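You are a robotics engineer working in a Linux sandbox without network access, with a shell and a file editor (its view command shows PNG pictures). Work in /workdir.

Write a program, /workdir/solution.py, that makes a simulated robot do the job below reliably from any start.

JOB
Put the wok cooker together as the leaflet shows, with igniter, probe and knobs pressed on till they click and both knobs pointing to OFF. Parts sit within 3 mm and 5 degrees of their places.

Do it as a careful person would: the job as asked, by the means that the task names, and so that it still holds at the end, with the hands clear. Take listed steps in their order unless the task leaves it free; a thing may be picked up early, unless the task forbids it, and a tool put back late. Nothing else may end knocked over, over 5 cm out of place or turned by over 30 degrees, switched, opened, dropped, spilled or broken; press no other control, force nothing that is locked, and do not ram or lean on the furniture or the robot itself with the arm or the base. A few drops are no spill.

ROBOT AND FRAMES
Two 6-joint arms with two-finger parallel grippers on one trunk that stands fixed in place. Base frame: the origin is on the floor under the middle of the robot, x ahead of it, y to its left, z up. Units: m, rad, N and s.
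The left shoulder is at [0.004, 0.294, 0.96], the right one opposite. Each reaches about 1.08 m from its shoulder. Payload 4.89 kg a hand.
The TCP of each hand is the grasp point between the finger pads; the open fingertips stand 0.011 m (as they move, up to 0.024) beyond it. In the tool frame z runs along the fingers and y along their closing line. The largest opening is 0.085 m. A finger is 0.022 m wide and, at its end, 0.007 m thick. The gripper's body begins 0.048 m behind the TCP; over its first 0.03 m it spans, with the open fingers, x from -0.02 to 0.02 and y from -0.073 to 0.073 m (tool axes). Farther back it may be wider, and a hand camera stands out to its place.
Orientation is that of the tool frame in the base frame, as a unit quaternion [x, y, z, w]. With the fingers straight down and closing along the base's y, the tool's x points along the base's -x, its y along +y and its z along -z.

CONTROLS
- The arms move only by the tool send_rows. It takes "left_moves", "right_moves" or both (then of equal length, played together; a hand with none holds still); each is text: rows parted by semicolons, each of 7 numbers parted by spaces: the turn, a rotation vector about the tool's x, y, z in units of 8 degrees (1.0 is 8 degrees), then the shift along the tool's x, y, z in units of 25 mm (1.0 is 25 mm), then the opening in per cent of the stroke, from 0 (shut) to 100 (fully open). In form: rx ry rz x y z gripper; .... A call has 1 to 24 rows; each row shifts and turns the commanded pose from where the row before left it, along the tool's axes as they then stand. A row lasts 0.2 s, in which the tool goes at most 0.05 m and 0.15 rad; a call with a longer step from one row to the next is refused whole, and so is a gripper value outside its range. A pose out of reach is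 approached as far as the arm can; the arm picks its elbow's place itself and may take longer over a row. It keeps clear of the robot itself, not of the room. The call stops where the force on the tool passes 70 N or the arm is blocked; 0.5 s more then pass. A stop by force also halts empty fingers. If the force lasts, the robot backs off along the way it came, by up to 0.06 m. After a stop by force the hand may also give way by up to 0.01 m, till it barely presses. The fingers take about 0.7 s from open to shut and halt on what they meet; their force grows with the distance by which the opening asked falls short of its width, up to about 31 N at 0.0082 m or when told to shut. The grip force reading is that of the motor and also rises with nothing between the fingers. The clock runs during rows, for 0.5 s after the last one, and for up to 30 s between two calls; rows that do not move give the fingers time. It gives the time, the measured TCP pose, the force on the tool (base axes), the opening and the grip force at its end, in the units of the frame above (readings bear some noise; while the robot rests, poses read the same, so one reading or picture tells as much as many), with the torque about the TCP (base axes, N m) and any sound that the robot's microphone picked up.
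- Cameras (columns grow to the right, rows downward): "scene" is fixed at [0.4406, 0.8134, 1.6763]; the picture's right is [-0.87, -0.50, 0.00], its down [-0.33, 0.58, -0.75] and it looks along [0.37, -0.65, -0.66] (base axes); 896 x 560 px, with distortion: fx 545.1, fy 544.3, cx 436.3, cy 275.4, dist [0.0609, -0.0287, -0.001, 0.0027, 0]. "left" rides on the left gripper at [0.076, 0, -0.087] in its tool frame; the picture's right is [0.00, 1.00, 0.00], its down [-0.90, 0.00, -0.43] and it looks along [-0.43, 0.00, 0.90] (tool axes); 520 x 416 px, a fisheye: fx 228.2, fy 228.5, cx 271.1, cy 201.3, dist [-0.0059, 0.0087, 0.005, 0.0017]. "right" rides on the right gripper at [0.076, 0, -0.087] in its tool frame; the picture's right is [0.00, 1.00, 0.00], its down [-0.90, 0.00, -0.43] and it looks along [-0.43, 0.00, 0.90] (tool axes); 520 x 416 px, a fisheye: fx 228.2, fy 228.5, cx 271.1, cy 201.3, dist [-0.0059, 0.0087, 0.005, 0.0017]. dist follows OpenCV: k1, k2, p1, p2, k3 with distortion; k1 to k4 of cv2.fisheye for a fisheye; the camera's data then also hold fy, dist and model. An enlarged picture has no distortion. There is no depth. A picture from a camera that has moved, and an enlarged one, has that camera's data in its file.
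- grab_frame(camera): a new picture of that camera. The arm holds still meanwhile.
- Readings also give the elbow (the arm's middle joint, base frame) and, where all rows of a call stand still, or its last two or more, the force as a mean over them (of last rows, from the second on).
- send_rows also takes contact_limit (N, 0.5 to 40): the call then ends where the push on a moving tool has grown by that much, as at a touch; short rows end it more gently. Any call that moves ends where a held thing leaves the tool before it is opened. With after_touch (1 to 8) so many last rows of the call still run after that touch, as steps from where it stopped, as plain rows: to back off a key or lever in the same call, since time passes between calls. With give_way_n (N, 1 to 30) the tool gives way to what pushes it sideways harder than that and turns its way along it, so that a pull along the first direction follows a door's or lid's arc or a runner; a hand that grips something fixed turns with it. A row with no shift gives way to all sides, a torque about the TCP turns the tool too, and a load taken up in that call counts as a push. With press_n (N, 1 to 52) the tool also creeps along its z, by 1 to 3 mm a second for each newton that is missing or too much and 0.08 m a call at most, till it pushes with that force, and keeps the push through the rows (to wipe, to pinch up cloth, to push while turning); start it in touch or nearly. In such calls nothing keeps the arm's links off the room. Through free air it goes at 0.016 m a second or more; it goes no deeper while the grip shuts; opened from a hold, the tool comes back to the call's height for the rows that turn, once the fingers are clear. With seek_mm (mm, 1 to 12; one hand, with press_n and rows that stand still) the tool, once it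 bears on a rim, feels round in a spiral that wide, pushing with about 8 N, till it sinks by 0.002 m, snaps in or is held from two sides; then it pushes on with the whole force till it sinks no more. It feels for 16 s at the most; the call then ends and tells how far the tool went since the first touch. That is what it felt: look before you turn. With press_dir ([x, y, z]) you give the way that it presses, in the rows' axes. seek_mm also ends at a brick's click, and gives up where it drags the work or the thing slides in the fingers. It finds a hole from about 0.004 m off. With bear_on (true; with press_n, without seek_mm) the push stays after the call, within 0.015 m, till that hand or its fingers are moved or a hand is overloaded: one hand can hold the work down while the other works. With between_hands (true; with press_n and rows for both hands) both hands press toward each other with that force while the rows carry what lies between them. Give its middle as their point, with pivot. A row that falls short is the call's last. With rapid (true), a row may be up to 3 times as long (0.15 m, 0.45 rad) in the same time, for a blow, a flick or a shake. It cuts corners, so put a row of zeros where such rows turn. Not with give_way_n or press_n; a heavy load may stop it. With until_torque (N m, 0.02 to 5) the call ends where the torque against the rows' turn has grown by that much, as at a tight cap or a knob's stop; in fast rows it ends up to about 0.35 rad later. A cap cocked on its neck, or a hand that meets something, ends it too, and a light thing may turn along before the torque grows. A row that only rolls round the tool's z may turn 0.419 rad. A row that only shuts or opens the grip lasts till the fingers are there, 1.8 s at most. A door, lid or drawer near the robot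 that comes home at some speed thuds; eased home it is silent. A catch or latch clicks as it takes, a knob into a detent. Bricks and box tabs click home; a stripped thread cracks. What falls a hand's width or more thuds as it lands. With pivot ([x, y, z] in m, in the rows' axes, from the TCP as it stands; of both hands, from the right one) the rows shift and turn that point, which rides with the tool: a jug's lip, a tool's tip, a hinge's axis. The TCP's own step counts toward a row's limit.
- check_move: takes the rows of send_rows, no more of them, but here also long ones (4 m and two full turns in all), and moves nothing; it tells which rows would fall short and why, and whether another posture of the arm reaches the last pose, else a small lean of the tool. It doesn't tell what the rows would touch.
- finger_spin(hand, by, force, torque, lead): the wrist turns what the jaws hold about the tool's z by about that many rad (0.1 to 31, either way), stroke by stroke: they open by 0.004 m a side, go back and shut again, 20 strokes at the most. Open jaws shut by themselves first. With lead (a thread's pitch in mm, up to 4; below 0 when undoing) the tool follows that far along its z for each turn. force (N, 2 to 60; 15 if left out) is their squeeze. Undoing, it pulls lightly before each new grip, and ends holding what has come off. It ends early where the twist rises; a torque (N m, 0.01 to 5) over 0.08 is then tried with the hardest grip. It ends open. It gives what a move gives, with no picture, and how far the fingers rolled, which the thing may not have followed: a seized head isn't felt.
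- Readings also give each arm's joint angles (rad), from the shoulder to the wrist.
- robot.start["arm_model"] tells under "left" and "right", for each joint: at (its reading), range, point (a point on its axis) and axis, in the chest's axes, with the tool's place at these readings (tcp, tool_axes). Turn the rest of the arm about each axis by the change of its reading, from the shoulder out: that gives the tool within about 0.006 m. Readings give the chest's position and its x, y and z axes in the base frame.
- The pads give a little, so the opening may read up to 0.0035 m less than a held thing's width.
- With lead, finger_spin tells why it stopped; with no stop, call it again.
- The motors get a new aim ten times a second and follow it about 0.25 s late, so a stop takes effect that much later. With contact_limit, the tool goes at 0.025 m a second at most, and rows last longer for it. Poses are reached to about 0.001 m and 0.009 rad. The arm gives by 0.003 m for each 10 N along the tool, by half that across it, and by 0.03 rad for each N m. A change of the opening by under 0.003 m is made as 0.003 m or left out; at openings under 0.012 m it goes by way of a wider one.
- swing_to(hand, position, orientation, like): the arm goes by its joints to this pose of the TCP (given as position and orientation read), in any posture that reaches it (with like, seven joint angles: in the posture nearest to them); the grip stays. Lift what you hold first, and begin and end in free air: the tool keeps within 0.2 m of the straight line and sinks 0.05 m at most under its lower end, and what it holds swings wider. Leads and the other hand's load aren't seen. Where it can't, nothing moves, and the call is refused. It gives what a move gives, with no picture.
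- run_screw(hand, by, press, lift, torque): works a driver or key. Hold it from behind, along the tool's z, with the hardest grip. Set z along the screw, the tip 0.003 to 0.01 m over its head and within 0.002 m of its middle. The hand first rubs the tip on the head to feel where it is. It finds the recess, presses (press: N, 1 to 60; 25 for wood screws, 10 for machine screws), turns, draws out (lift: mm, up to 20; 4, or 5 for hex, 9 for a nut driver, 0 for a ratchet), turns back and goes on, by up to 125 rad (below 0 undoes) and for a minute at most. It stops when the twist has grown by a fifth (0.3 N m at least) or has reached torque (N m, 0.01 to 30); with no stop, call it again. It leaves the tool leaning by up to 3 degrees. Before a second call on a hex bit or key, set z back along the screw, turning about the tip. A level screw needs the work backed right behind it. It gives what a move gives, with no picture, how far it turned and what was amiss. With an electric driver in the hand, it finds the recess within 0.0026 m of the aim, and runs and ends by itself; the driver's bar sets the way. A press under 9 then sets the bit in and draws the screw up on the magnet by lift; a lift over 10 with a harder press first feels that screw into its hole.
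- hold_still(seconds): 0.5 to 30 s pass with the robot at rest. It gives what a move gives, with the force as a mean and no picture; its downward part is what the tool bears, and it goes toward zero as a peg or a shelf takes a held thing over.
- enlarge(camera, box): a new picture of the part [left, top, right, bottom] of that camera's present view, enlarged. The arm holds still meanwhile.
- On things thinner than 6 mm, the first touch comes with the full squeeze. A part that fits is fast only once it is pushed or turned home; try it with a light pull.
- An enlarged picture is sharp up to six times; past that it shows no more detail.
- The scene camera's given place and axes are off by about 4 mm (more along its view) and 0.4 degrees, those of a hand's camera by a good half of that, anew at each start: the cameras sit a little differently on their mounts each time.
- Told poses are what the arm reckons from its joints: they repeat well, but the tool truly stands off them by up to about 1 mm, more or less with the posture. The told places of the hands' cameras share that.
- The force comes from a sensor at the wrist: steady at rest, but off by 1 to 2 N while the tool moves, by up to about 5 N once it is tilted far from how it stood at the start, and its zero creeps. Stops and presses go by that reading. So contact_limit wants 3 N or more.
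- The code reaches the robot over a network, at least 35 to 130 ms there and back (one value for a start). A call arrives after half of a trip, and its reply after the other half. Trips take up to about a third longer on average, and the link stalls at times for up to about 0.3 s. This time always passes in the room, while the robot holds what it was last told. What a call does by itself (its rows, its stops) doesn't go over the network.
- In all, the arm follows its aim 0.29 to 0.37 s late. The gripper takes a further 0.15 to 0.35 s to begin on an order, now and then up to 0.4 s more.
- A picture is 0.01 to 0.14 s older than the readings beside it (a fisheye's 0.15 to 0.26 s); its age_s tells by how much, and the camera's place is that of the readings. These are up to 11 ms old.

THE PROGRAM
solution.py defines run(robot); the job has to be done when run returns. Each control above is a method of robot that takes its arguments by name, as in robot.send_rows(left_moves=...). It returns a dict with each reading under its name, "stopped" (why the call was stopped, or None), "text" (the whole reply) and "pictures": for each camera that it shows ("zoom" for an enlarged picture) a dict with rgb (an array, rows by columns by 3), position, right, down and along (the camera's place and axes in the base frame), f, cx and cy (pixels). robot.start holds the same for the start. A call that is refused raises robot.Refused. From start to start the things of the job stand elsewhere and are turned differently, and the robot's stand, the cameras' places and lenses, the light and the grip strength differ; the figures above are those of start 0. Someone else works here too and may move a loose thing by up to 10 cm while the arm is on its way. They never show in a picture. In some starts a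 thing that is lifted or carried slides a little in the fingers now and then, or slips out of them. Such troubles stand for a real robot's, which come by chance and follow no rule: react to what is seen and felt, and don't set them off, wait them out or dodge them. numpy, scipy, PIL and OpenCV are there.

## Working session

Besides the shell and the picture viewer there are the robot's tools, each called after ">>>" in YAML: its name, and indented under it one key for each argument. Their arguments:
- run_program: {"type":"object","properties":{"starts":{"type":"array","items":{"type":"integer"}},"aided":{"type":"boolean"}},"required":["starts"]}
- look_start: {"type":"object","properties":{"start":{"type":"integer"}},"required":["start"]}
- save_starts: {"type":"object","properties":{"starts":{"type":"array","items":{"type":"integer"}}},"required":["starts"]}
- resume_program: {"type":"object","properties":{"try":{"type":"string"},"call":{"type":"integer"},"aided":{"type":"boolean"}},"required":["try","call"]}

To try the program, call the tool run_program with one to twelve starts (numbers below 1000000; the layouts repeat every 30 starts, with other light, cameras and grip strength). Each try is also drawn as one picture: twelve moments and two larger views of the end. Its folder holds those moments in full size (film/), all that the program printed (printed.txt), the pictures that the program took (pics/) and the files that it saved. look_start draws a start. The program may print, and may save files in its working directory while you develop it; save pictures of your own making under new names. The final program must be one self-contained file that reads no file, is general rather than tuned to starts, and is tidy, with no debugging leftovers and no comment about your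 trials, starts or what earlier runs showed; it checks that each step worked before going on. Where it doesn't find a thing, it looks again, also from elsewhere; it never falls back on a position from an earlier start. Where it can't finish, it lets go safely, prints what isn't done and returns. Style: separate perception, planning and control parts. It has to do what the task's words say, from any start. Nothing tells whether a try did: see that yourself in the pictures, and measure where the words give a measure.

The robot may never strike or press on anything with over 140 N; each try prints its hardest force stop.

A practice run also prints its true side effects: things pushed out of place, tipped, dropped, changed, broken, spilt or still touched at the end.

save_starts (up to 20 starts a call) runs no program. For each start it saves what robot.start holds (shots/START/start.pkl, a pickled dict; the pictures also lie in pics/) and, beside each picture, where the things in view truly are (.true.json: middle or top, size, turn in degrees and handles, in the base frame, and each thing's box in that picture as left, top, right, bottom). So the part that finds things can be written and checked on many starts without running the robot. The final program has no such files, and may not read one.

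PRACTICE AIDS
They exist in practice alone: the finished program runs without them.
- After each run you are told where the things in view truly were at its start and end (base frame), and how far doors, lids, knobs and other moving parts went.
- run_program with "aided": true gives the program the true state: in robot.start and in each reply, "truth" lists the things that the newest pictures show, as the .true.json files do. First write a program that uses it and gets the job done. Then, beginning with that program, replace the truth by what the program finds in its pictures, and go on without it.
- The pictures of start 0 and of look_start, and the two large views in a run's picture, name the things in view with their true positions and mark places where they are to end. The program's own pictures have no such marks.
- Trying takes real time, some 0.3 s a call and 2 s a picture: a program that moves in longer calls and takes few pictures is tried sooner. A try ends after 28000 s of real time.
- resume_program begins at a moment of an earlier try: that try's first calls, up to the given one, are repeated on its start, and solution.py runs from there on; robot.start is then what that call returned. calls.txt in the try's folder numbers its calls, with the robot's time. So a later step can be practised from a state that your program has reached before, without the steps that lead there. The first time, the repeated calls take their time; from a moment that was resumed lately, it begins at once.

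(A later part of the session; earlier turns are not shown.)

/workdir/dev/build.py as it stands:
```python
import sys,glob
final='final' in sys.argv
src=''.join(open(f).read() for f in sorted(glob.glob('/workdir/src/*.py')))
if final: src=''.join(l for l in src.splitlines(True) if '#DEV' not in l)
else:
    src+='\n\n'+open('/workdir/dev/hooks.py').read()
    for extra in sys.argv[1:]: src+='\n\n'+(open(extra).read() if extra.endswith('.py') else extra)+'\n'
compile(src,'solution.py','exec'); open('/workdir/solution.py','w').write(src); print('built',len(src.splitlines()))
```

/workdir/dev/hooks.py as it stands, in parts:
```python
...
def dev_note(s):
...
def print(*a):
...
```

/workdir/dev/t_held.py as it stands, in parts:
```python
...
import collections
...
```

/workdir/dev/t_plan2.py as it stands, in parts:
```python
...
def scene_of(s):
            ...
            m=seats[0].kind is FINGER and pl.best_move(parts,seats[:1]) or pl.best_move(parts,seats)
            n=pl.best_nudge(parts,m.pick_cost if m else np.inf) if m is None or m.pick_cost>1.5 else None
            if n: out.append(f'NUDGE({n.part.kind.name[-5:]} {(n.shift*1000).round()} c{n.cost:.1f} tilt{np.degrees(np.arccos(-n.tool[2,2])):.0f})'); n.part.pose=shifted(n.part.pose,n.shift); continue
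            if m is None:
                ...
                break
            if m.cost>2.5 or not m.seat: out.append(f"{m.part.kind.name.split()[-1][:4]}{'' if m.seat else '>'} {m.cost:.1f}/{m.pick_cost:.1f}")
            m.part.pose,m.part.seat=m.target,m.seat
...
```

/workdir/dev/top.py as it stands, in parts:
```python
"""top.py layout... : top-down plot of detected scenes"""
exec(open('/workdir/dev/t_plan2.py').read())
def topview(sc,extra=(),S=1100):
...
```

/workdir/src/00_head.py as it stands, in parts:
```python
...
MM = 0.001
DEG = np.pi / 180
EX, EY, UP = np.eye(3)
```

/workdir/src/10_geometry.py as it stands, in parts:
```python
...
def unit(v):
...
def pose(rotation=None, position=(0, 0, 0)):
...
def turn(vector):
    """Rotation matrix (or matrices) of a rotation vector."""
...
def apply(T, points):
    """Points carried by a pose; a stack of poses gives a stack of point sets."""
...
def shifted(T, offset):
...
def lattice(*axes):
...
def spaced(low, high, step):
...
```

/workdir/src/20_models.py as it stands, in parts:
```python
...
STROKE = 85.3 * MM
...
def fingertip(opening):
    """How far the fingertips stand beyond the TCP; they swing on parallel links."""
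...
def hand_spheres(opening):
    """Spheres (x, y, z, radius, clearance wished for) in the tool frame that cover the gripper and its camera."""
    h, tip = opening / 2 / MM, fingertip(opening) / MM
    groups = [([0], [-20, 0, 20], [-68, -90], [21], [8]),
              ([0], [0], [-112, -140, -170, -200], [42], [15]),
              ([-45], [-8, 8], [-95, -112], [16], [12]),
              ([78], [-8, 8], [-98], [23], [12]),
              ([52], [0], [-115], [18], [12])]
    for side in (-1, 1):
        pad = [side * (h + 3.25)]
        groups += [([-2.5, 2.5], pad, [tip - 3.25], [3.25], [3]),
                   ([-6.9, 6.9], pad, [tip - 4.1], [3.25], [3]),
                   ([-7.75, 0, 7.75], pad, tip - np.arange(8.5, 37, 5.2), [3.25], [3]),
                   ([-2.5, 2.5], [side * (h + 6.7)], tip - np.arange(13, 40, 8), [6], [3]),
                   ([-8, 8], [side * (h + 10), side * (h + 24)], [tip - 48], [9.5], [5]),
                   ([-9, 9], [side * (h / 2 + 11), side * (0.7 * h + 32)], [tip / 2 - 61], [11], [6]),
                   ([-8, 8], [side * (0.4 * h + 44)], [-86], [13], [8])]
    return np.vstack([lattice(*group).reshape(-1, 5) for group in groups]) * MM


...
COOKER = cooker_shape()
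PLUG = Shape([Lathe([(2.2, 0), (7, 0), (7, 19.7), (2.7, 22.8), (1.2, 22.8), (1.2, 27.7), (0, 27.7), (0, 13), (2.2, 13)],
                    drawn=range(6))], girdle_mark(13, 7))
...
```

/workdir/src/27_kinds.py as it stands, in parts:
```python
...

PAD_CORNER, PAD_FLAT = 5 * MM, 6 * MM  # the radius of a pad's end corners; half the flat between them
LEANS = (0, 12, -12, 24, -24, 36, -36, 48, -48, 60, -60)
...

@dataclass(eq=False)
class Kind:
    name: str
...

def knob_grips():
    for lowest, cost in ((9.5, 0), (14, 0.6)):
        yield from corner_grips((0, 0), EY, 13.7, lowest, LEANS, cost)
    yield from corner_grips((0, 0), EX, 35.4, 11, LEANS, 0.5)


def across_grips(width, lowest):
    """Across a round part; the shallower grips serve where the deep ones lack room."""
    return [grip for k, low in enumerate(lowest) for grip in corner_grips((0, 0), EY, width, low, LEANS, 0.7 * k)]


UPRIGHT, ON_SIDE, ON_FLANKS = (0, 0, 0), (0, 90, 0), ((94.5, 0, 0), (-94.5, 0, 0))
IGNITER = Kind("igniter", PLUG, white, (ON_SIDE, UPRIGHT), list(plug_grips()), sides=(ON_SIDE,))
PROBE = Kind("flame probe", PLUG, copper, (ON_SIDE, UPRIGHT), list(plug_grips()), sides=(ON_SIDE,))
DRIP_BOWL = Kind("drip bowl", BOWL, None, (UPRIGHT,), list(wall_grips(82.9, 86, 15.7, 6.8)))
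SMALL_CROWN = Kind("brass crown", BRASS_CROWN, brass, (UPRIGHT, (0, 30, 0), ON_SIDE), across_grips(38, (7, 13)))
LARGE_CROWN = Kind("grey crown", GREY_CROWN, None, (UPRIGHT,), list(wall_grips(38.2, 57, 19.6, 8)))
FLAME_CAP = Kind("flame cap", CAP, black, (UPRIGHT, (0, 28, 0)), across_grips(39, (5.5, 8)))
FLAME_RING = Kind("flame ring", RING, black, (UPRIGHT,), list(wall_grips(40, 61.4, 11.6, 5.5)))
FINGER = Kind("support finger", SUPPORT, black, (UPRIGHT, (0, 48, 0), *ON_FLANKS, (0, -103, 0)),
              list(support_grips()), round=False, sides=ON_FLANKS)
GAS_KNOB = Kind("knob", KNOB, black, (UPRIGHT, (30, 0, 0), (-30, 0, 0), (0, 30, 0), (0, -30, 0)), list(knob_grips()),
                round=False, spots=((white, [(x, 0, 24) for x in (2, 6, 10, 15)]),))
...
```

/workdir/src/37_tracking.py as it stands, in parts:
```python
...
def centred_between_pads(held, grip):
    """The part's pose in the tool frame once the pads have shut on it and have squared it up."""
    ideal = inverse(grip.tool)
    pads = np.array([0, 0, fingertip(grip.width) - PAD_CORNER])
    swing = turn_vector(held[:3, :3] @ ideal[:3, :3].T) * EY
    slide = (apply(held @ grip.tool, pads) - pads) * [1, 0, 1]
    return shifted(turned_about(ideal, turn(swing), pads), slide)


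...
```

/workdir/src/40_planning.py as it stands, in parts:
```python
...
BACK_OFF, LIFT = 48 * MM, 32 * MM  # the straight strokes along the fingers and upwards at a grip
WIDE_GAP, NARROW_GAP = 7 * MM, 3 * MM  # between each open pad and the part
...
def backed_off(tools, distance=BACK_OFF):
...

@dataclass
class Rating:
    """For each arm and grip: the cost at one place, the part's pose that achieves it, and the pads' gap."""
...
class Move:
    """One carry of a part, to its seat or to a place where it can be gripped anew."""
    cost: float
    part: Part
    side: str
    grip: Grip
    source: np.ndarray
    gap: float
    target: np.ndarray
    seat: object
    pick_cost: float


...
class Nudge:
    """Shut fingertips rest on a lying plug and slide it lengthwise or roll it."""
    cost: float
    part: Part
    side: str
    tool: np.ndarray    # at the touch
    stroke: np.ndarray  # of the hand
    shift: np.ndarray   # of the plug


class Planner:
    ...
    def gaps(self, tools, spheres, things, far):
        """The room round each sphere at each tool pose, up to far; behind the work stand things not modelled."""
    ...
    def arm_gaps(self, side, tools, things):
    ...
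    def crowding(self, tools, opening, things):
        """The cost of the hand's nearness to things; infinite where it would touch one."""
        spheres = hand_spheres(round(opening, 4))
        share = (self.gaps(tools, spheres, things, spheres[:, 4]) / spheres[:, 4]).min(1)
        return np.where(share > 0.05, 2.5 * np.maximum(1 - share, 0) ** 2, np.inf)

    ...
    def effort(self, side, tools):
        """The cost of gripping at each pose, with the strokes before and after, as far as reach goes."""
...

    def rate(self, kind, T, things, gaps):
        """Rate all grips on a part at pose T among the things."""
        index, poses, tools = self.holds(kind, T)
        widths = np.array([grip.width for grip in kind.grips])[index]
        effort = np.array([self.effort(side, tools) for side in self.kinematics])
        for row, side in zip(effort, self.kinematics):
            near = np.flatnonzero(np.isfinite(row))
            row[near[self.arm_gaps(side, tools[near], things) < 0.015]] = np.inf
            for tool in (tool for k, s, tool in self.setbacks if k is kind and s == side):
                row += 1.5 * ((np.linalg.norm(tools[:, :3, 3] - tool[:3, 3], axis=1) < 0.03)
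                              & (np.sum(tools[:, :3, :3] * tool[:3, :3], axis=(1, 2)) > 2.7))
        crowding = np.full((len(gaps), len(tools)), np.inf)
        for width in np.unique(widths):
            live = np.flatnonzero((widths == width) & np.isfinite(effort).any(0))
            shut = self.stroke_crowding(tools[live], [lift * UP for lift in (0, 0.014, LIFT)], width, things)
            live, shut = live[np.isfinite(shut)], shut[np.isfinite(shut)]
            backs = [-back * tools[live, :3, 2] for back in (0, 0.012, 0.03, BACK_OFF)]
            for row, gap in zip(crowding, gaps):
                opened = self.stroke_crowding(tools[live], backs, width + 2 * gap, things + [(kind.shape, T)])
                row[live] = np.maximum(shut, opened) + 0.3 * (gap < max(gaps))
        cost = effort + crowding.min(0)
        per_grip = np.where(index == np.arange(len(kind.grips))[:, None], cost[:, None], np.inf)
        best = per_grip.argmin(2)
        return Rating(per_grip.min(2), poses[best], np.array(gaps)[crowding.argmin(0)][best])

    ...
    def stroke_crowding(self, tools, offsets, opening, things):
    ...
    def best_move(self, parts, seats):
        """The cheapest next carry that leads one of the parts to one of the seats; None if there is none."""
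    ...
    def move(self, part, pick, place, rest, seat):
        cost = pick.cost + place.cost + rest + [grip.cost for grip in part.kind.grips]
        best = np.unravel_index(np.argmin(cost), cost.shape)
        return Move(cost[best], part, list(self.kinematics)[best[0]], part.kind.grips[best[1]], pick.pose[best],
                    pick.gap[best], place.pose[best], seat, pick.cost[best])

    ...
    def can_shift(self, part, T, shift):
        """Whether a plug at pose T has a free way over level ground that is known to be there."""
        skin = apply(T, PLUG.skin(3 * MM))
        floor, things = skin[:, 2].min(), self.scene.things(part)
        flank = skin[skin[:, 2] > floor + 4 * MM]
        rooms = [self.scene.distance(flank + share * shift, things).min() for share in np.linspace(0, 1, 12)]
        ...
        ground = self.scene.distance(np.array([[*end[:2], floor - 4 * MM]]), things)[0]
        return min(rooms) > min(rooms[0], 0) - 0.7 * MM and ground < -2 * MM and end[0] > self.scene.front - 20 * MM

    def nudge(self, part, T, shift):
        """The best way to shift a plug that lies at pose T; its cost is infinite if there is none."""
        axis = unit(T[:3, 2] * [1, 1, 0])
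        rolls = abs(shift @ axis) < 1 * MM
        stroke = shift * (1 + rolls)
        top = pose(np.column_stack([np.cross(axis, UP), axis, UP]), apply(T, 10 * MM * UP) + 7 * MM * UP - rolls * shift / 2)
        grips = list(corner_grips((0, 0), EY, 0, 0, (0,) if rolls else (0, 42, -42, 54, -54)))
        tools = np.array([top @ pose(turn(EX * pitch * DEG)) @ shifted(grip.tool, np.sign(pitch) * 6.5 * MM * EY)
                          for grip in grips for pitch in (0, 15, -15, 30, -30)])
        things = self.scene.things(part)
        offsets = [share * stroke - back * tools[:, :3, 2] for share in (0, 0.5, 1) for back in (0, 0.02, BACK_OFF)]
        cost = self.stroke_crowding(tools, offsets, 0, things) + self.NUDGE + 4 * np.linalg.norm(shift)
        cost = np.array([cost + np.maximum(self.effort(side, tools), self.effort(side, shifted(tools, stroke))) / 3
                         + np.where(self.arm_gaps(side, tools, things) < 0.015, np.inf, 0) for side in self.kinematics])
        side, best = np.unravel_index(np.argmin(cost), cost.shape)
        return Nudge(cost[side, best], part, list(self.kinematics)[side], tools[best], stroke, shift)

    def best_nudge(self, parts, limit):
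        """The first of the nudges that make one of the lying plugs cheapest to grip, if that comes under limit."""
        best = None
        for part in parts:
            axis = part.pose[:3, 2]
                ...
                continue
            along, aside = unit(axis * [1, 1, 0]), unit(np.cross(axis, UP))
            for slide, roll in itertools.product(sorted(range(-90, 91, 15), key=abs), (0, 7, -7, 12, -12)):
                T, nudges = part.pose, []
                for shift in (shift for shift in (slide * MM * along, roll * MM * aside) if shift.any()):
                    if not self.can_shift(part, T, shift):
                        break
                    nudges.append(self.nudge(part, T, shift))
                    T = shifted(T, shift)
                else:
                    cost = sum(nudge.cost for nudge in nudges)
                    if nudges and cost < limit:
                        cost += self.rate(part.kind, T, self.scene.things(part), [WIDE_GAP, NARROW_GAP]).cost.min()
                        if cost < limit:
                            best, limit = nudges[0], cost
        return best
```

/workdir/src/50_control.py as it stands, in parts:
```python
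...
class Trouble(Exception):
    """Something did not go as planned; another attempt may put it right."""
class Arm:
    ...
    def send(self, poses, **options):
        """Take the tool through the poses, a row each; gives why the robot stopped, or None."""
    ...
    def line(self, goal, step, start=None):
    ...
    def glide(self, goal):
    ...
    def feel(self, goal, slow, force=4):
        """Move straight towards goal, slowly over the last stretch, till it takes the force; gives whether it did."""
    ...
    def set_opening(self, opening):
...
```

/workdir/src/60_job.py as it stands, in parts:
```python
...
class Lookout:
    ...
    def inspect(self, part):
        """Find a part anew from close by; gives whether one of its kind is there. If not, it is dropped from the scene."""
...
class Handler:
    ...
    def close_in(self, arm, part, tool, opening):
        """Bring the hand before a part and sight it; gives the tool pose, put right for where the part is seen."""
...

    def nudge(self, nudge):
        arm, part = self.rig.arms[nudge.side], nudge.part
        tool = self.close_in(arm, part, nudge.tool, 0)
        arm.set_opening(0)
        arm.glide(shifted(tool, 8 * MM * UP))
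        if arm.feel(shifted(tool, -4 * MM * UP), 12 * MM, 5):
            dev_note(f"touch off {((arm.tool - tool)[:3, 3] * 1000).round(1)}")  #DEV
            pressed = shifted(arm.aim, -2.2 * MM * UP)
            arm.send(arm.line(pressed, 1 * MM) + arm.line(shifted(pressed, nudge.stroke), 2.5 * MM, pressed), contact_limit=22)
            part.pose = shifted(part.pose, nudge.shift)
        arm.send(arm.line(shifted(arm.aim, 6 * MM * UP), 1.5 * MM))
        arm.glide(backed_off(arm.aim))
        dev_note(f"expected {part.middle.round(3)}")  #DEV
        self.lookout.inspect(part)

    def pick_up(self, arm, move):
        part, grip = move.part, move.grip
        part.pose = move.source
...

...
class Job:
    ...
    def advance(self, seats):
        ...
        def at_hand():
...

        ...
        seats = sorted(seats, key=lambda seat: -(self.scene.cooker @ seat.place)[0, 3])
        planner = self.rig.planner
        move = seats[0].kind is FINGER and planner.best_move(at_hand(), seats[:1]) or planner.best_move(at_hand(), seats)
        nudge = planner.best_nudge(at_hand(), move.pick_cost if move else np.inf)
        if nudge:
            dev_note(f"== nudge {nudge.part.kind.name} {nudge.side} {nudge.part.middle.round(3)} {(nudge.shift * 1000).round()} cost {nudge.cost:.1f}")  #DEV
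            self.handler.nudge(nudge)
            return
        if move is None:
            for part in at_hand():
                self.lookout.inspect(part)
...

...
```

```bash
cd /workdir && python3 - <<'E'
p='src/27_kinds.py'; s=open(p).read()
old=s[s.index("PAD_CORNER, PAD_FLAT"):s.index("@dataclass(eq=False)\nclass Kind")]
new='''PAD_HALF, PAD_HOLD = 11 * MM, 5 * MM  # half a pad's width; how far behind its tip it mostly bears
LEANS = (0, 12, -12, 24, -24, 36, -36, 48, -48, 60, -60)


@dataclass
class Grip:
    tool: np.ndarray  # the tool's pose in the part's frame
    width: float
    cost: float


def grip_at(point, approach, closing, width, cost, across=0.0, behind=0.0):
    """Both ways round of a grip that has a given place of the pad (across it, behind its tip) at a point."""
    for side in (1, -1):
        R = np.column_stack([side * np.cross(closing, approach), side * closing, approach])
        offset = np.array([side * across, 0, fingertip(width) - behind])
        yield Grip(pose(R, point - R @ offset), width, cost)


def leaning_pad(lean, lowest, top):
    """For a pad that leans about y and reaches down to lowest (mm): its approach, its tip's height, and the x,
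    counted from its tip's middle, of points spread over the share of it that lies below top (mm)."""
    approach = turn(EY * lean) @ -UP
    pad = lattice(spaced(-PAD_HALF, PAD_HALF, 0.5 * MM), spaced(-0.03, 0, 0.5 * MM)).reshape(-1, 2)
    pad = pad @ [np.cross(EY, approach), approach]
    height = lowest * MM - pad[:, 2].min()
    return approach, height, pad[pad[:, 2] + height < top * MM, 0]


def top_grips(width, lowest, top, leans=LEANS, cost=0.0, heading=0):
    """Grips from above across the middle of a part, closing along its y turned by heading (mm, degrees)."""
    R = turn(UP * heading * DEG)
    for lean in np.array(leans) * DEG:
        approach, height, engaged = leaning_pad(lean, lowest, top)
        yield from grip_at(R @ [-engaged.mean(), 0, height], R @ approach, R @ EY, width * MM, cost + 0.5 * lean ** 2)


def wall_grips(inner, outer, lowest, top):
    """Grips from above on a ring's wall (mm)."""
    for lean in np.array(LEANS[:7]) * DEG:
        approach, height, engaged = leaning_pad(lean, lowest, top)
        face = np.sqrt((inner * MM) ** 2 - (np.ptp(engaged) / 2) ** 2)
        point = np.array([-(engaged.min() + engaged.max()) / 2, (face + outer * MM) / 2, height])
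        yield from grip_at(point, approach, EY, outer * MM - face, 0.9 * lean ** 2)


def plug_grips():
    """Across the sleeve, mostly slanting between side and tip, so that one grip serves it lying and standing;
    from its tip; and end to end, for one that lies against something."""
    for slant in np.array([-45, -30, -15, 0, 15, 25, 35, 45, 55]) * DEG:
        along = 1.7 * MM + 2 * PAD_HALF * np.cos(slant) if slant > 0 else -13 * MM * np.sin(slant)
        approach = -np.cos(slant) * EX - np.sin(slant) * UP
        yield from grip_at(np.array([-5.3 * MM, 0, along]), approach, EY, 14 * MM, 0.3, PAD_HALF if slant > 0 else -PAD_HALF)
    yield from top_grips(14, 4, 19.7, (0, 15, 30))
    for across in (0, 7, -7):
        yield from grip_at(np.array([-4.5, 0, 13.85]) * MM, -EX, UP, 27.7 * MM, 1.0, across * MM)


def support_grips():
    """On the blade, above the foot or along the arm; for one that lies on its side, across the post."""
    for (x, z, behind), leans, cost in (((4, 46, 12), np.arange(-75, 76, 12.5), 0), ((32, 53, 7), (25, 37.5, 50, 62.5), 1)):
        for lean in np.array(leans) * DEG:
            for grip in grip_at(np.array([x, 0, z]) * MM, turn(EY * lean) @ -UP, EY, 12 * MM, cost + 0.5 * lean ** 2,
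                                behind=behind * MM):
                grip.cost += 0.7 * (grip.tool[0, 0] > 0)  # from that side the arm hides the foot from the camera
                yield grip
    slant = turn(EY * 9.85 * DEG)
    for lean, side in itertools.product(np.array([42, 50, 60, 70, 90, 110, 130]) * DEG, (1, -1)):
        point = np.array([-0.6 * MM, side * (5 * MM - PAD_HALF * abs(np.cos(lean))), (29 - 4 * np.cos(lean)) * MM])
        yield from grip_at(point, slant @ turn(EX * side * lean) @ -UP, slant @ EX, 30 * MM, 1.0)


'''
s=s.replace(old,new)
old=s[s.index("def knob_grips():"):s.index("UPRIGHT, ON_SIDE, ON_FLANKS")]
new='''def knob_grips():
    return [*top_grips(13.7, 9.5, 23.8), *top_grips(13.7, 14, 23.8, cost=0.6), *top_grips(35.4, 11, 23.8, cost=0.5, heading=90)]


def across_grips(width, lowest, top):
    """Across a round part; the shallower grips serve where the deep ones lack room."""
    return [grip for k, low in enumerate(lowest) for grip in top_grips(width, low, top, cost=0.7 * k)]


'''
s=s.replace(old,new)
s=s.replace("wall_grips(82.9, 86, 15.7, 6.8)","wall_grips(82.9, 86, 6.8, 15.7)").replace("wall_grips(38.2, 57, 19.6, 8)","wall_grips(38.2, 57, 8, 19.6)").replace("wall_grips(40, 61.4, 11.6, 5.5)","wall_grips(40, 61.4, 5.5, 11.6)")
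s=s.replace("across_grips(38, (7, 13))","across_grips(38, (7, 13), 21.6)").replace("across_grips(39, (5.5, 8))","across_grips(39, (5, 8), 13.8)").replace("list(knob_grips())","knob_grips()")
open(p,'w').write(s)
p='src/37_tracking.py'; s=open(p).read(); s=s.replace("PAD_CORNER","PAD_HOLD"); open(p,'w').write(s)
p='src/20_models.py'; s=open(p).read()
s=s.replace('''        groups += [([-2.5, 2.5], pad, [tip - 3.25], [3.25], [3]),
                   ([-6.9, 6.9], pad, [tip - 4.1], [3.25], [3]),
''','''        groups += [([-11, -4, 4, 11], [side * h, side * (h + 6.5)], [tip], [0], [2.2]),
                   ([-7.75, 0, 7.75], pad, [tip - 4], [3.25], [3]),
''')
open(p,'w').write(s)
p='src/40_planning.py'; s=open(p).read()
old=s[s.index("    def nudge(self, part, T, shift):"):s.index("    def best_nudge")]
new='''    def nudge(self, part, T, shift):
        """The best way to shift a plug that lies at pose T; its cost is infinite if there is none."""
        axis = unit(T[:3, 2] * [1, 1, 0])
        rolls = abs(shift @ axis) < 1 * MM
        if rolls:
            point, stroke = apply(T, 10 * MM * UP) + 7 * MM * UP - shift / 2, 2 * shift
        else:
            point, stroke = apply(T, PLUG.middle) - 29 * MM * unit(shift), shift + 5 * MM * unit(shift)
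        frame, things = pose(np.column_stack([np.cross(axis, UP), axis, UP]), point), self.scene.things(part)
        nudges = []
        for opening in (0,) if rolls else (0, STROKE):
            tools = frame @ (rolling_poses() if rolls else pushing_poses(opening))
            offsets = [share * stroke - back * tools[:, :3, 2] for share in (0, 0.3, 0.6, 1) for back in (0, 0.02, BACK_OFF)]
            cost = self.stroke_crowding(tools, offsets, opening, things) + self.NUDGE + 6 * np.linalg.norm(shift)
            for side in self.kinematics:
                total = cost + np.maximum(self.effort(side, tools), self.effort(side, shifted(tools, stroke))) / 3
                total[self.arm_gaps(side, tools, things) < 0.015] = np.inf
                nudges.append(Nudge(total.min(), part, side, tools[total.argmin()], opening, rolls, stroke, shift))
        return min(nudges, key=lambda nudge: nudge.cost)

'''
s=s.replace(old,new)
s=s.replace('''    """Shut fingertips rest on a lying plug and slide it lengthwise or roll it."""
    cost: float
    part: Part
    side: str
    tool: np.ndarray    # at the touch
''','''    """A fingertip pushes a lying plug lengthwise, or bears down on it and rolls it."""
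    cost: float
    part: Part
    side: str
    tool: np.ndarray    # where the stroke begins
    opening: float
    rolls: bool
''')
s=s.replace('''@dataclass
class Rating:''','''def rolling_poses():
    """Tool poses with the shut fingertips' lowest edge at the origin and along x."""
    return np.array([pose(turn(EX * pitch * DEG)) @ shifted(grip.tool, np.sign(pitch) * 6.5 * MM * EY)
                     for grip in grip_at(np.zeros(3), -UP, EY, 0, 0) for pitch in (0, 15, -15, 30, -30)])


@lru_cache(None)
def pushing_poses(opening):
    """Tool poses, closing across y, with the lower fingertip about at the origin."""
    poses = []
    for lean, pitch in itertools.product(np.array([0, 20, -20, 35, -35, 45, -45, 55, -55]) * DEG, (0, 20 * DEG, -20 * DEG)):
        R = turn(EX * pitch) @ turn(EY * lean)
        middle = R @ EX * -np.sign(lean) * (opening / 2 + 3.25 * MM * (opening > 0))
        poses += [shifted(grip.tool, np.array([x, 0, z]) * MM) for grip in grip_at(middle, R @ -UP, R @ EX, opening, 0)
                  for x in (0, 3, -3) for z in (0, 2.5) if lean or not opening]
    return np.array(poses)


@dataclass
class Rating:''')
s=s.replace("end[0] > self.scene.front - 20 * MM","end[0] > min(self.scene.front - 10 * MM, end[0] - shift[0])")
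s=s.replace("(0, 7, -7, 12, -12)","(0, 8, -8, 14, -14)")
open(p,'w').write(s)
p='src/60_job.py'; s=open(p).read()
old=s[s.index("    def nudge(self, nudge):"):s.index("    def pick_up")]
new='''    def nudge(self, nudge):
        arm, part = self.rig.arms[nudge.side], nudge.part
        tool = self.close_in(arm, part, nudge.tool, nudge.opening)
        arm.set_opening(nudge.opening)
        arm.glide(backed_off(tool, 0.02))
        if arm.feel(backed_off(tool, -4 * MM * nudge.rolls), 12 * MM, 5) == nudge.rolls:
            dev_note(f"touch off {((arm.tool - tool)[:3, 3] * 1000).round(1)}")  #DEV
            start = shifted(arm.aim, -2.2 * MM * nudge.rolls * UP)
            arm.send(arm.line(start, 1 * MM) + arm.line(shifted(start, nudge.stroke), 2.5 * MM, start),
                     contact_limit=22 if nudge.rolls else 6)
            part.pose = shifted(part.pose, nudge.shift)
        arm.send(arm.line(shifted(backed_off(arm.aim, 8 * MM), -2 * MM * unit(nudge.stroke) * (not nudge.rolls)), 1.5 * MM))
        arm.glide(backed_off(arm.aim))
        dev_note(f"expected {part.middle.round(3)}")  #DEV
        self.lookout.inspect(part)

'''
s=s.replace(old,new)
open(p,'w').write(s)
p='dev/t_plan2.py'; s=open(p).read()
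s=s.replace("c{n.cost:.1f} tilt","c{n.cost:.1f} w{n.opening*1000:.0f} tilt")
open(p,'w').write(s)
E
python3 dev/build.py; (python3 dev/t_plan2.py `seq 0 2 29` & python3 dev/t_plan2.py `seq 1 2 29` ; wait) 2>&1 | sort -n
```

```text
built 2350
0 fing> 2.1/0.0 2s
1  2s
2 igni> 3.5/0.1 3s
3 prob 2.6/0.3 2s
4 !!NONE gniter t90 pickinf 6s
5  2s
6 NUDGE(probe [-7.  4.  0.] c0.5 w0 tilt0) | igni> 4.1/0.0 | fing> 2.5/0.0 | !!NONE finger t89 pick1.8 10s
7 fing> 2.3/0.2 2s
8 fing> 3.1/0.4 | fing> 3.5/0.2 2s
9  1s
10  2s
11 prob> 3.4/0.0 | fing> 4.0/0.6 4s
12 prob 2.6/0.3 2s
13 prob> 3.5/0.1 | igni> 3.5/0.1 | fing> 6.9/1.1 6s
14 prob> 4.1/0.1 | fing> 5.0/0.9 4s
15  1s
16  2s
17  2s
18 fing 3.0/0.4 2s
19 prob 2.5/0.2 | igni> 3.8/0.2 | fing> 3.8/0.0 | fing> 2.2/0.1 6s
20 NUDGE(probe [ 8.  1. -0.] c0.4 w0 tilt0) | NUDGE(probe [ 8.  1. -0.] c0.4 w0 tilt0) | NUDGE(probe [ 8.  1. -0.] c0.4 w0 tilt0) | NUDGE(probe [ 8.  1. -0.] c0.4 w0 tilt0) | NUDGE(probe [ 8.  1. -0.] c0.4 w0 tilt0) | NUDGE(probe [ 8.  1. -0.] c0.4 w0 tilt0) | NUDGE(probe [ 8.  1. -0.] c0.4 w0 tilt0) | NUDGE(probe [ 8.  1. -0.] c0.4 w0 tilt0) | NUDGE(probe [ 8.  1. -0.] c0.4 w0 tilt0) | NUDGE(probe [ 8.  1. -0.] c0.4 w0 tilt0) | NUDGE(probe [-8. -1.  0.] c0.4 w0 tilt0) | NUDGE(probe [ 8.  1. -0.] c0.4 w0 tilt0) | NUDGE(probe [-8. -1.  0.] c0.4 w0 tilt0) | fing> 3.9/0.1 77s
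21  1s
22 igni> 3.6/0.2 2s
23 fing> 2.3/0.1 2s
24 NUDGE(probe [ 6. -5. -0.] c0.5 w0 tilt0) | prob 2.9/0.5 7s
25  2s
26  2s
27 fing> 6.9/1.1 4s
28 igni> 3.7/0.2 | prob> 4.1/0.0 4s
29  2s
```

```bash
cd /workdir && python3 - <<'E'
p='src/27_kinds.py'; s=open(p).read()
old=s[s.index("    for lean, side in itertools.product(np.array([42"):s.index("@dataclass(eq=False)\nclass Kind")]
new='''    for lean, z in ((42, 26), (50, 27.5), (60, 29), (70, 30), (90, 31), (110, 35), (130, 40)):
        for side in (1, -1):
            point = np.array([0.174 * z - 5.3, side * (5 - PAD_HALF / MM * abs(np.cos(lean * DEG))), z]) * MM
            yield from grip_at(point, slant @ turn(EX * side * lean * DEG) @ -UP, slant @ EX, 30 * MM, 1.0)


'''
s=s.replace(old,new); open(p,'w').write(s)
p='src/40_planning.py'; s=open(p).read()
s=s.replace("    seat: object\n    pick_cost: float\n","    seat: object\n").replace(", seat, pick.cost[best])",", seat)")
old=s[s.index("    def best_nudge"):s.index("            along, aside = unit(axis")]
new='''    def pick_cost(self, part, T):
        return self.rate(part.kind, T, self.scene.things(part), [WIDE_GAP, NARROW_GAP]).cost.min()

    def best_nudge(self, parts):
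        """If all the parts are plugs that are hard to get at: the first of the nudges that ease that most."""
        plugs = [part for part in parts if part.kind.shape is PLUG and abs(part.pose[2, 2]) < 0.3]
        best, limit = None, min(self.pick_cost(part, part.pose) for part in parts) if plugs else 0
        for part in plugs * (limit > self.TIGHT):
            axis = part.pose[:3, 2]
'''
new=new.replace("for part in plugs * (limit > self.TIGHT):","for part in plugs if limit > self.TIGHT else []:")
s=s.replace(old,new)
s=s.replace("cost += self.rate(part.kind, T, self.scene.things(part), [WIDE_GAP, NARROW_GAP]).cost.min()","cost += self.pick_cost(part, T)")
s=s.replace("2.5 * np.maximum(1 - share, 0) ** 2","3.5 * np.maximum(1 - share, 0) ** 2")
open(p,'w').write(s)
p='src/60_job.py'; s=open(p).read()
old=s[s.index("        planner = self.rig.planner\n        move ="):s.index("        if move is None:\n            for part in at_hand")]
new='''        planner = self.rig.planner
        nudge = planner.best_nudge(at_hand())
        if nudge:
            dev_note(f"== nudge {nudge.part.kind.name} {nudge.side} {nudge.part.middle.round(3)} {(nudge.shift * 1000).round()} cost {nudge.cost:.1f}")  #DEV
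            self.handler.nudge(nudge)
            return
        move = seats[0].kind is FINGER and planner.best_move(at_hand(), seats[:1]) or planner.best_move(at_hand(), seats)
'''
s=s.replace(old,new); open(p,'w').write(s)
p='dev/t_plan2.py'; s=open(p).read()
s=s.replace("n=pl.best_nudge(parts,m.pick_cost if m else np.inf) if m is None or m.pick_cost>1.5 else None","n=pl.best_nudge(parts)").replace("/{m.pick_cost:.1f}","")
open(p,'w').write(s)
E
cat > /tmp/a.py <<'E'
exec(open('/workdir/dev/top.py').read())
sc,pl=scene_of(4)
p=[p for p in sc.parts if p.kind is IGNITER][0]
axis=p.pose[:3,2]; along,aside=unit(axis*[1,1,0]),unit(np.cross(axis,UP))
for d in range(-90,0,15):
    n=pl.nudge(p,p.pose,d*MM*along); print(d,n.cost,n.opening,n.tool[:3,2].round(2), pl.pick_cost(p,shifted(p.pose,d*MM*along)))
frame=pose(np.column_stack([np.cross(along,UP),along,UP]),p.middle+.029*along)
for w in (0,STROKE):
    tools=frame@pushing_poses(w); S=hand_spheres(round(w,4)); g=np.minimum.reduce([pl.gaps(shifted(tools,-s*along),S,sc.things(p),.02) for s in (0,.03,.06)])
    for k in np.argsort(-g.min(1))[:6]: print(w,tools[k,:3,2].round(2),tools[k,:3,0].round(2),(g[k].min()*1000).round(1),(S[g[k].argmin()]*1000).round(),apply(tools[k],S[g[k].argmin(),:3]).round(3),[pl.effort(s,tools[k:k+1])[0].round(1) for s in pl.kinematics])
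E
python3 /tmp/a.py & python3 dev/t_plan2.py 6 13 14 27 20 24 19; wait
```

```text
-90 inf 0 [ 0.  0. -1.] 0.35616271544677086
-75 inf 0 [ 0.  0. -1.] 1.4392010170355038
-60 inf 0 [ 0.  0. -1.] 2.847704092354774
-45 3.5294825026505694 0.0853 [-0.05 -0.71 -0.71] inf
-30 2.6926246253164234 0.0853 [-0.05 -0.71 -0.71] inf
-15 1.8146530322687833 0.0853 [-0.05 -0.71 -0.71] inf
0 [-0.04 -0.57 -0.82] [-1.    0.07  0.  ] 0.0 [ 2.  7. 11.  6.  3.] [0.667 0.178 0.917] [np.float64(0.3), np.float64(inf)]
0 [-0.04 -0.57 -0.82] [ 1.   -0.07  0.  ] 0.0 [-2. -7. 11.  6.  3.] [0.667 0.178 0.917] [np.float64(inf), np.float64(inf)]
0 [-0.04 -0.57 -0.82] [ 1.   -0.07  0.  ] 0.0 [-2. -7. 11.  6.  3.] [0.667 0.181 0.917] [np.float64(inf), np.float64(inf)]
0 [-0.04 -0.57 -0.82] [-1.    0.07  0.  ] 0.0 [-2.  7. 11.  6.  3.] [0.672 0.181 0.917] [np.float64(0.3), np.float64(inf)]
0 [-0.32 -0.55 -0.77] [-0.94  0.06  0.34] -1.2 [-2.  7. 11.  6.  3.] [0.674 0.178 0.916] [np.float64(0.3), np.float64(inf)]
0 [-0.32 -0.55 -0.77] [ 0.94 -0.06 -0.34] -1.2 [ 2. -7. 11.  6.  3.] [0.674 0.178 0.916] [np.float64(inf), np.float64(inf)]
0.0853 [-0.05 -0.71 -0.71] [-1.    0.07  0.  ] 0.2 [ 2. 49. -2.  6.  3.] [0.667 0.177 0.917] [np.float64(0.4), np.float64(inf)]
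0.0853 [-0.05 -0.71 -0.71] [ 1.   -0.07  0.  ] 0.2 [ -2. -49.  -2.   6.   3.] [0.667 0.177 0.917] [np.float64(inf), np.float64(inf)]
0.0853 [-0.05 -0.71 -0.71] [ 1.   -0.07  0.  ] 0.0 [ -2. -49.  -2.   6.   3.] [0.667 0.18  0.917] [np.float64(inf), np.float64(inf)]
0.0853 [-0.05 -0.71 -0.71] [-1.    0.07  0.  ] 0.0 [-2. 49. -2.  6.  3.] [0.672 0.18  0.917] [np.float64(0.4), np.float64(inf)]
0.0853 [-0.05 -0.71 -0.71] [ 1.   -0.07  0.  ] 0.0 [ -2. -49.  -2.   6.   3.] [0.667 0.183 0.917] [np.float64(inf), np.float64(inf)]
0.0853 [-0.05 -0.71 -0.71] [-1.    0.07  0.  ] 0.0 [-2. 49. -2.  6.  3.] [0.672 0.183 0.917] [np.float64(0.4), np.float64(inf)]
6 NUDGE(probe [-7.  4.  0.] c0.5 w0 tilt0) | igni> 4.2 | fing> 2.5 | fing> 5.2 9s
13 prob> 3.6 | igni> 3.6 | fing> 4.7 6s
14 prob> 4.2 | fing> 4.1 5s
27  2s
20 prob 3.2 | fing> 3.8 5s
24 prob 3.0 3s
19 prob 2.6 | igni> 3.9 | fing> 3.7 | fing> 2.2 6s
```

```bash
cd /workdir && python3 - <<'E'
p='src/40_planning.py'; s=open(p).read()
old=s[s.index("            along, aside = unit(axis"):]
new='''            along, aside = unit(axis * [1, 1, 0]), unit(np.cross(axis, UP))
            pushes = [push * MM * (along + skew * aside) for push in sorted(range(-90, 91, 15), key=abs)
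                      for skew in (0, 0.07, -0.07)][2:]
            for push, roll in itertools.product(pushes, (0, 8, -8, 14, -14)):
                shifts = [shift for shift in (push, roll * MM * aside) if shift.any()]
                places = [part.pose, shifted(part.pose, push)][:len(shifts)]
                if not shifts or not all(self.can_shift(part, *leg) for leg in zip(places, shifts)):
                    continue
                cost = sum(self.NUDGE + 6 * np.linalg.norm(shift) for shift in shifts)
                if cost < limit:
                    cost += self.pick_cost(part, shifted(part.pose, sum(shifts)))
                if cost < limit:
                    nudges = [self.nudge(part, *leg) for leg in zip(places, shifts)]
                    cost += sum(nudge.cost for nudge in nudges)
                    if cost < limit:
                        best, limit = nudges[0], cost
        return best
'''
s=s.replace(old,new)
s=s.replace("cost = self.stroke_crowding(tools, offsets, opening, things) + self.NUDGE + 6 * np.linalg.norm(shift)","cost = self.stroke_crowding(tools, offsets, opening, things) / 3")
s=s.replace("        rolls = abs(shift @ axis) < 1 * MM\n","        rolls = abs(shift @ axis) < 1 * MM\n        axis = axis if rolls else unit(shift)\n")
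s=s.replace("29 * MM * unit(shift), shift + 5 * MM * unit(shift)","29 * MM * axis, shift + 5 * MM * axis")
s=s.replace("for z in (0, 2.5) if","for z in (0, 2, 4) if").replace("for x in (0, 3, -3)","for x in (0, 2, -2)")
open(p,'w').write(s)
E
cat >> /tmp/a.py <<'E'
t=time.time(); n=pl.best_nudge([p]); print(time.time()-t,n)
E
python3 /tmp/a.py | tail -5 & python3 dev/t_plan2.py 4 6; wait
```

```text
       [-0.90992518,  0.41477157,  0.00084182,  0.90815435],
       [ 0.        ,  0.        ,  0.        ,  1.        ]]), seat=None, merit=0.0, inspected=False), side='left', tool=array([[-0.9999926 , -0.00315188,  0.00220697,  0.66913426],
       [-0.00384774,  0.81914598, -0.57357219,  0.13687994],
       [ 0.        , -0.57357644, -0.81915204,  0.94758648],
       [ 0.        ,  0.        ,  0.        ,  1.        ]]), opening=0.0853, rolls=np.False_, stroke=array([-0.08018293, -0.00030853, -0.        ]), shift=array([-0.07518297, -0.00028929, -0.        ]))
4 NUDGE(niter [-75.  -0.  -0.] c0.2 w85 tilt35) | igni> 4.4 9s
6 NUDGE(probe [-7.  4.  0.] c0.0 w0 tilt0) | igni> 4.2 | fing> 2.5 | fing> 5.2 10s
```

```bash
cd /workdir && python3 - <<'E'
p='src/40_planning.py'; s=open(p).read()
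old=s[s.index("            for tool in (tool for k, s, tool in self.setbacks"):s.index("        crowding = np.full((len(gaps)")]
s=s.replace(old,"            row += self.distrust(kind, side, tools)\n")
s=s.replace('''    def rate(self, kind, T, things, gaps):''','''    def distrust(self, kind, side, tools):
        """The cost of poses that are like those at which the hand has failed before."""
        return sum(1.5 * ((np.linalg.norm(tools[:, :3, 3] - tool[:3, 3], axis=1) < 0.03)
                          & (np.sum(tools[:, :3, :3] * tool[:3, :3], axis=(1, 2)) > 2.7))
                   for k, s, tool in self.setbacks if k is kind and s == side)

    def rate(self, kind, T, things, gaps):''')
s=s.replace('''        frame, things = pose(np.column_stack([np.cross(axis, UP), axis, UP]), point), self.scene.things(part)
''','''        frame = pose(np.column_stack([np.cross(axis, UP), axis, UP]), point)
        things = self.scene.things(part) + [(COOKER, shifted(self.scene.cooker, 4 * MM * UP))]
''')
s=s.replace("                total[self.arm_gaps(side, tools, things) < 0.015] = np.inf\n","                total += self.distrust(part.kind, side, tools) / 3\n                total[self.arm_gaps(side, tools, things) < 0.015] = np.inf\n")
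s=s.replace("[0, 20, -20, 35, -35, 45, -45, 55, -55]","[0, 20, -20, 34, -34, 41, -41, 48, -48, 56, -56]")
open(p,'w').write(s)
p='src/60_job.py'; s=open(p).read()
s=s.replace('''        dev_note(f"expected {part.middle.round(3)}")  #DEV
        self.lookout.inspect(part)
''','''        dev_note(f"expected {part.middle.round(3)}")  #DEV
        self.lookout.inspect(part)
        if any(other.kind is part.kind and np.linalg.norm(other.middle - before) < 4 * MM for other in self.scene.parts):
            self.planner.setbacks.append((part.kind, arm.side, tool))
            raise Trouble(f"the {part.kind.name} did not shift")
''').replace("        arm, part = self.rig.arms[nudge.side], nudge.part\n","        arm, part, before = self.rig.arms[nudge.side], nudge.part, nudge.part.middle\n")
open(p,'w').write(s)
E
python3 dev/build.py; python3 dev/t_plan2.py 4 & python3 dev/mock.py 6 | tail -3; wait
```

```text
built 2364
4 NUDGE(niter [-75.  -0.  -0.] c0.1 w85 tilt41) | igni> 4.4 9s
The cooker is assembled.
clock 527 real 13 cpu 14
```

>>> run_program:
  starts: [4,6,11,17]
  aided: true

```text
start 4: the program ran to its end; ended at 661 s after 321 calls; force stops 0; side effects: none; picture: runs/012_start4/film.png
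truly, at the start (base frame, m): wok cooker body middle [0.765, 0.035, 0.945], turned -90.0 degrees; drip bowl middle [0.608, 0.457, 0.92], turned -80.0 degrees; large grey crown middle [0.793, 0.341, 0.922], turned -172.0 degrees; small brass crown middle [0.756, 0.206, 0.923], turned 168.0 degrees; black flame ring middle [0.733, -0.199, 0.918], turned -84.0 degrees; black flame cap middle [0.654, -0.304, 0.92], turned -1.0 degrees; wok support finger middle [0.733, -0.395, 0.944], turned 42.0 degrees; wok support finger middle [0.762, -0.317, 0.944], turned 178.0 degrees; wok support finger middle [0.619, -0.433, 0.944], turned 129.0 degrees; wok support finger middle [0.557, -0.377, 0.944], turned 90.0 degrees; white igniter middle [0.64, 0.17, 0.907], turned -94.0 degrees; copper flame probe middle [0.613, 0.315, 0.919], turned -100.0 degrees; black gas knob middle [0.551, -0.151, 0.924], turned -98.0 degrees; black gas knob middle [0.578, -0.212, 0.924], turned -90.0 degrees; small drying board middle [0.655, -0.285, 0.906], turned -90.0 degrees
truly, at the end (base frame, m): wok cooker body middle [0.765, 0.035, 0.945], turned -90.0 degrees; drip bowl middle [0.781, 0.034, 0.97], turned -119.0 degrees; large grey crown middle [0.781, 0.034, 0.984], turned 159.0 degrees; small brass crown middle [0.781, 0.035, 0.99], turned 58.0 degrees; black flame ring middle [0.781, 0.035, 0.994], turned -28.0 degrees; black flame cap middle [0.781, 0.035, 1.002], turned 83.0 degrees; wok support finger middle [0.715, -0.031, 0.994], turned -135.0 degrees; wok support finger middle [0.847, 0.101, 0.994], turned 45.0 degrees; wok support finger middle [0.847, -0.031, 0.994], turned -45.0 degrees; wok support finger middle [0.715, 0.102, 0.994], turned 135.0 degrees; white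 igniter middle [0.781, 0.063, 0.993], turned -160.0 degrees; copper flame probe middle [0.781, 0.006, 0.993], turned -161.0 degrees; black gas knob middle [0.629, 0.075, 0.974], turned -90.0 degrees; black gas knob middle [0.629, -0.005, 0.974], turned -91.0 degrees; large drying board middle [0.67, 0.362, 0.906], turned -90.0 degrees; small drying board middle [0.655, -0.285, 0.906], turned -90.0 degrees
truly, parts that move: left pan cupboard door turns from 0 (shut) to 94 (open) degrees: 0 at the start, 0 to 0 on the way, 0 at the end; top drawer unit drawer slides from 0 (shut) to 475 (open) mm: 0 at the start, 0 to 0 on the way, 0 at the end; right pan cupboard door turns from 0 (shut) to 94 (open) degrees: 0 at the start, 0 to 0 on the way, 0 at the end
Trouble: the igniter is not as it was seen.
Trouble: the left arm stopped on its way: stopped in row 4 (left hand): the held thing left the tool; the commanded pose is now the measured one.
The cooker is assembled.
clock 661 real 1315 cpu 52

start 6: the program ran to its end; ended at 584 s after 317 calls; force stops 0; side effects: none; picture: runs/012_start6/film.png
truly, at the start (base frame, m): wok cooker body middle [0.815, 0.185, 0.945], turned -90.0 degrees; drip bowl middle [0.756, 0.599, 0.92], turned -88.0 degrees; large grey crown middle [0.804, 0.43, 0.922], turned 108.0 degrees; small brass crown middle [0.657, 0.44, 0.923], turned -54.0 degrees; black flame ring middle [0.708, -0.045, 0.918], turned -93.0 degrees; black flame cap middle [0.588, -0.061, 0.913], turned -62.0 degrees; wok support finger middle [0.86, -0.31, 0.91], turned -110.0 degrees; wok support finger middle [0.73, -0.255, 0.944], turned 79.0 degrees; wok support finger middle [0.678, -0.238, 0.944], turned -90.0 degrees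; wok support finger middle [0.632, -0.209, 0.944], turned 80.0 degrees; white igniter middle [0.614, 0.345, 0.907], turned -177.0 degrees; copper flame probe middle [0.606, 0.367, 0.907], turned -35.0 degrees; black gas knob middle [0.794, -0.206, 0.924], turned -65.0 degrees; black gas knob middle [0.711, -0.158, 0.924], turned 165.0 degrees; small drying board middle [0.705, -0.135, 0.906], turned -90.0 degrees
truly, at the end (base frame, m): wok cooker body middle [0.817, 0.185, 0.945], turned -90.0 degrees; drip bowl middle [0.752, 0.598, 0.92], turned -87.0 degrees; large grey crown middle [0.804, 0.43, 0.922], turned 108.0 degrees; small brass crown middle [0.657, 0.44, 0.923], turned -54.0 degrees; black flame ring middle [0.708, -0.045, 0.918], turned -93.0 degrees; black flame cap middle [0.588, -0.061, 0.913], turned -62.0 degrees; wok support finger middle [0.86, -0.31, 0.91], turned -110.0 degrees; wok support finger middle [0.73, -0.255, 0.944], turned 79.0 degrees; wok support finger middle [0.678, -0.238, 0.944], turned -90.0 degrees; wok support finger middle [0.632, -0.209, 0.944], turned 80.0 degrees; white igniter middle [0.672, 0.384, 0.919], turned 119.0 degrees; copper flame probe middle [0.833, 0.156, 0.993], turned 112.0 degrees; black gas knob middle [0.794, -0.206, 0.924], turned -65.0 degrees; black gas knob middle [0.711, -0.158, 0.924], turned 165.0 degrees
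truly, parts that move: left pan cupboard door turns from 0 (shut) to 94 (open) degrees: 0 at the start, 0 to 0 on the way, 0 at the end
Trouble: the left arm stopped on its way: it fell short.
Trouble: the left arm stopped on its way: it fell short.
Trouble: the fingers met something at the flame probe.
Trouble: the left arm stopped on its way: it fell short.
Trouble: the left arm stopped on its way: it fell short.
Trouble: the left arm stopped on its way: it fell short.
Trouble: the left arm stopped on its way: it fell short.
Not done: igniter, drip bowl, brass crown, grey crown, flame cap, flame ring, support finger, support finger, support finger, support finger, knob, knob.
clock 584 real 1221 cpu 44

start 11: the program ran to its end; ended at 1884 s after 1028 calls; force stops 0; side effects: none; picture: runs/012_start11/film.png
truly, at the start (base frame, m): wok cooker body middle [0.778, 0.183, 0.945], turned 93.0 degrees; drip bowl middle [0.742, 0.595, 0.92], turned -90.0 degrees; large grey crown middle [0.768, 0.407, 0.922], turned -90.0 degrees; small brass crown middle [0.591, 0.601, 0.919], turned -29.0 degrees; black flame ring middle [0.741, -0.037, 0.918], turned -90.0 degrees; black flame cap middle [0.644, -0.153, 0.92], turned -65.0 degrees; wok support finger middle [0.783, -0.364, 0.909], turned 167.0 degrees; wok support finger middle [0.732, -0.238, 0.944], turned -90.0 degrees; wok support finger middle [0.679, -0.271, 0.944], turned -70.0 degrees; wok support finger middle [0.612, -0.274, 0.944], turned -70.0 degrees; white igniter middle [0.658, 0.404, 0.919], turned 13.0 degrees; copper flame probe middle [0.833, 0.485, 0.919], turned 104.0 degrees; black gas knob middle [0.589, -0.047, 0.919], turned -109.0 degrees; black gas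 knob middle [0.734, -0.156, 0.924], turned -29.0 degrees
truly, at the end (base frame, m): wok cooker body middle [0.778, 0.183, 0.945], turned 93.0 degrees; drip bowl middle [0.762, 0.182, 0.97], turned -129.0 degrees; large grey crown middle [0.762, 0.183, 0.984], turned -148.0 degrees; small brass crown middle [-0.023, 1.658, 0.019], turned 33.0 degrees; black flame ring middle [0.741, -0.037, 0.918], turned -90.0 degrees; black flame cap middle [0.644, -0.153, 0.92], turned -65.0 degrees; wok support finger middle [0.783, -0.364, 0.909], turned 167.0 degrees; wok support finger middle [0.732, -0.238, 0.944], turned -90.0 degrees; wok support finger middle [0.679, -0.271, 0.944], turned -70.0 degrees; wok support finger middle [0.612, -0.274, 0.944], turned -70.0 degrees; white igniter middle [0.764, 0.154, 0.993], turned -116.0 degrees; copper flame probe middle [0.761, 0.211, 0.993], turned 173.0 degrees; black gas knob middle [0.589, -0.047, 0.919], turned -109.0 degrees; black gas knob middle [0.734, -0.156, 0.924], turned -29.0 degrees; large drying board middle [0.72, 0.512, 0.906], turned -90.0 degrees
truly, parts that move: left pan cupboard door turns from 0 (shut) to 94 (open) degrees: 0 at the start, 0 to 0 on the way, 0 at the end; top drawer unit drawer slides from 0 (shut) to 475 (open) mm: 0 at the start, 0 to 0 on the way, 0 at the end
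Trouble: the left arm stopped on its way: stopped in row 4 (left hand): the held thing left the tool; the commanded pose is now the measured one.
Trouble: a part was not found.
Trouble: a part was not found.
Trouble: a part was not found.
Trouble: a part was not found.
Trouble: a part was not found.
Trouble: a part was not found.
Trouble: a part was not found.
Trouble: a part was not found.
Trouble: a part was not found.
Trouble: a part was not found.
Trouble: a part was not found.
Trouble: a part was not found.
Not done: brass crown, flame cap, flame ring, support finger, support finger, support finger, support finger, knob, knob.
clock 1884 real 3163 cpu 202

start 17: the program ran to its end; ended at 561 s after 268 calls; force stops 0; side effects: none; picture: runs/012_start17/film.png
truly, at the start (base frame, m): wok cooker body middle [0.715, 0.185, 0.945], turned -90.0 degrees; drip bowl middle [0.677, 0.583, 0.92], turned -79.0 degrees; large grey crown middle [0.668, 0.407, 0.922], turned -90.0 degrees; small brass crown middle [0.576, 0.347, 0.923], turned 74.0 degrees; black flame ring middle [0.678, -0.09, 0.918], turned 18.0 degrees; black flame cap middle [0.554, -0.145, 0.92], turned 34.0 degrees; wok support finger middle [0.67, -0.302, 0.944], turned 22.0 degrees; wok support finger middle [0.671, 0.022, 0.944], turned -11.0 degrees; wok support finger middle [0.578, -0.238, 0.944], turned -90.0 degrees; wok support finger middle [0.525, -0.27, 0.944], turned -77.0 degrees; white igniter middle [0.48, 0.446, 0.907], turned 26.0 degrees; copper flame probe middle [0.542, 0.405, 0.919], turned -38.0 degrees; black gas knob middle [0.489, -0.145, 0.92], turned -5.0 degrees; black gas knob middle [0.528, -0.062, 0.924], turned -90.0 degrees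; small drying board middle [0.605, -0.135, 0.906], turned -90.0 degrees
truly, at the end (base frame, m): wok cooker body middle [0.715, 0.185, 0.945], turned -90.0 degrees; drip bowl middle [0.732, 0.185, 0.97], turned -117.0 degrees; large grey crown middle [0.732, 0.185, 0.984], turned -161.0 degrees; small brass crown middle [0.732, 0.185, 0.99], turned -49.0 degrees; black flame ring middle [0.732, 0.185, 0.994], turned 6.0 degrees; black flame cap middle [0.732, 0.185, 1.002], turned 29.0 degrees; wok support finger middle [0.664, 0.119, 0.994], turned -135.0 degrees; wok support finger middle [0.665, 0.251, 0.994], turned 135.0 degrees; wok support finger middle [0.798, 0.251, 0.994], turned 45.0 degrees; wok support finger middle [0.798, 0.118, 0.994], turned -45.0 degrees; white igniter middle [0.731, 0.213, 0.993], turned -89.0 degrees; copper flame probe middle [0.731, 0.156, 0.993], turned -105.0 degrees; black gas knob middle [0.579, 0.145, 0.974], turned -90.0 degrees; black gas knob middle [0.579, 0.225, 0.974], turned -90.0 degrees; large drying board middle [0.62, 0.512, 0.906], turned -90.0 degrees
truly, parts that move: left pan cupboard door turns from 0 (shut) to 94 (open) degrees: 0 at the start, 0 to 0 on the way, 0 at the end; top drawer unit drawer slides from 0 (shut) to 475 (open) mm: 0 at the start, 0 to 0 on the way, 0 at the end; right pan cupboard door turns from 0 (shut) to 94 (open) degrees: 0 at the start, 0 to 0 on the way, 0 at the end
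Trouble: the left arm stopped on its way: it fell short.
Trouble: the grip on the drip bowl failed.
The cooker is assembled.
clock 561 real 1153 cpu 35
```

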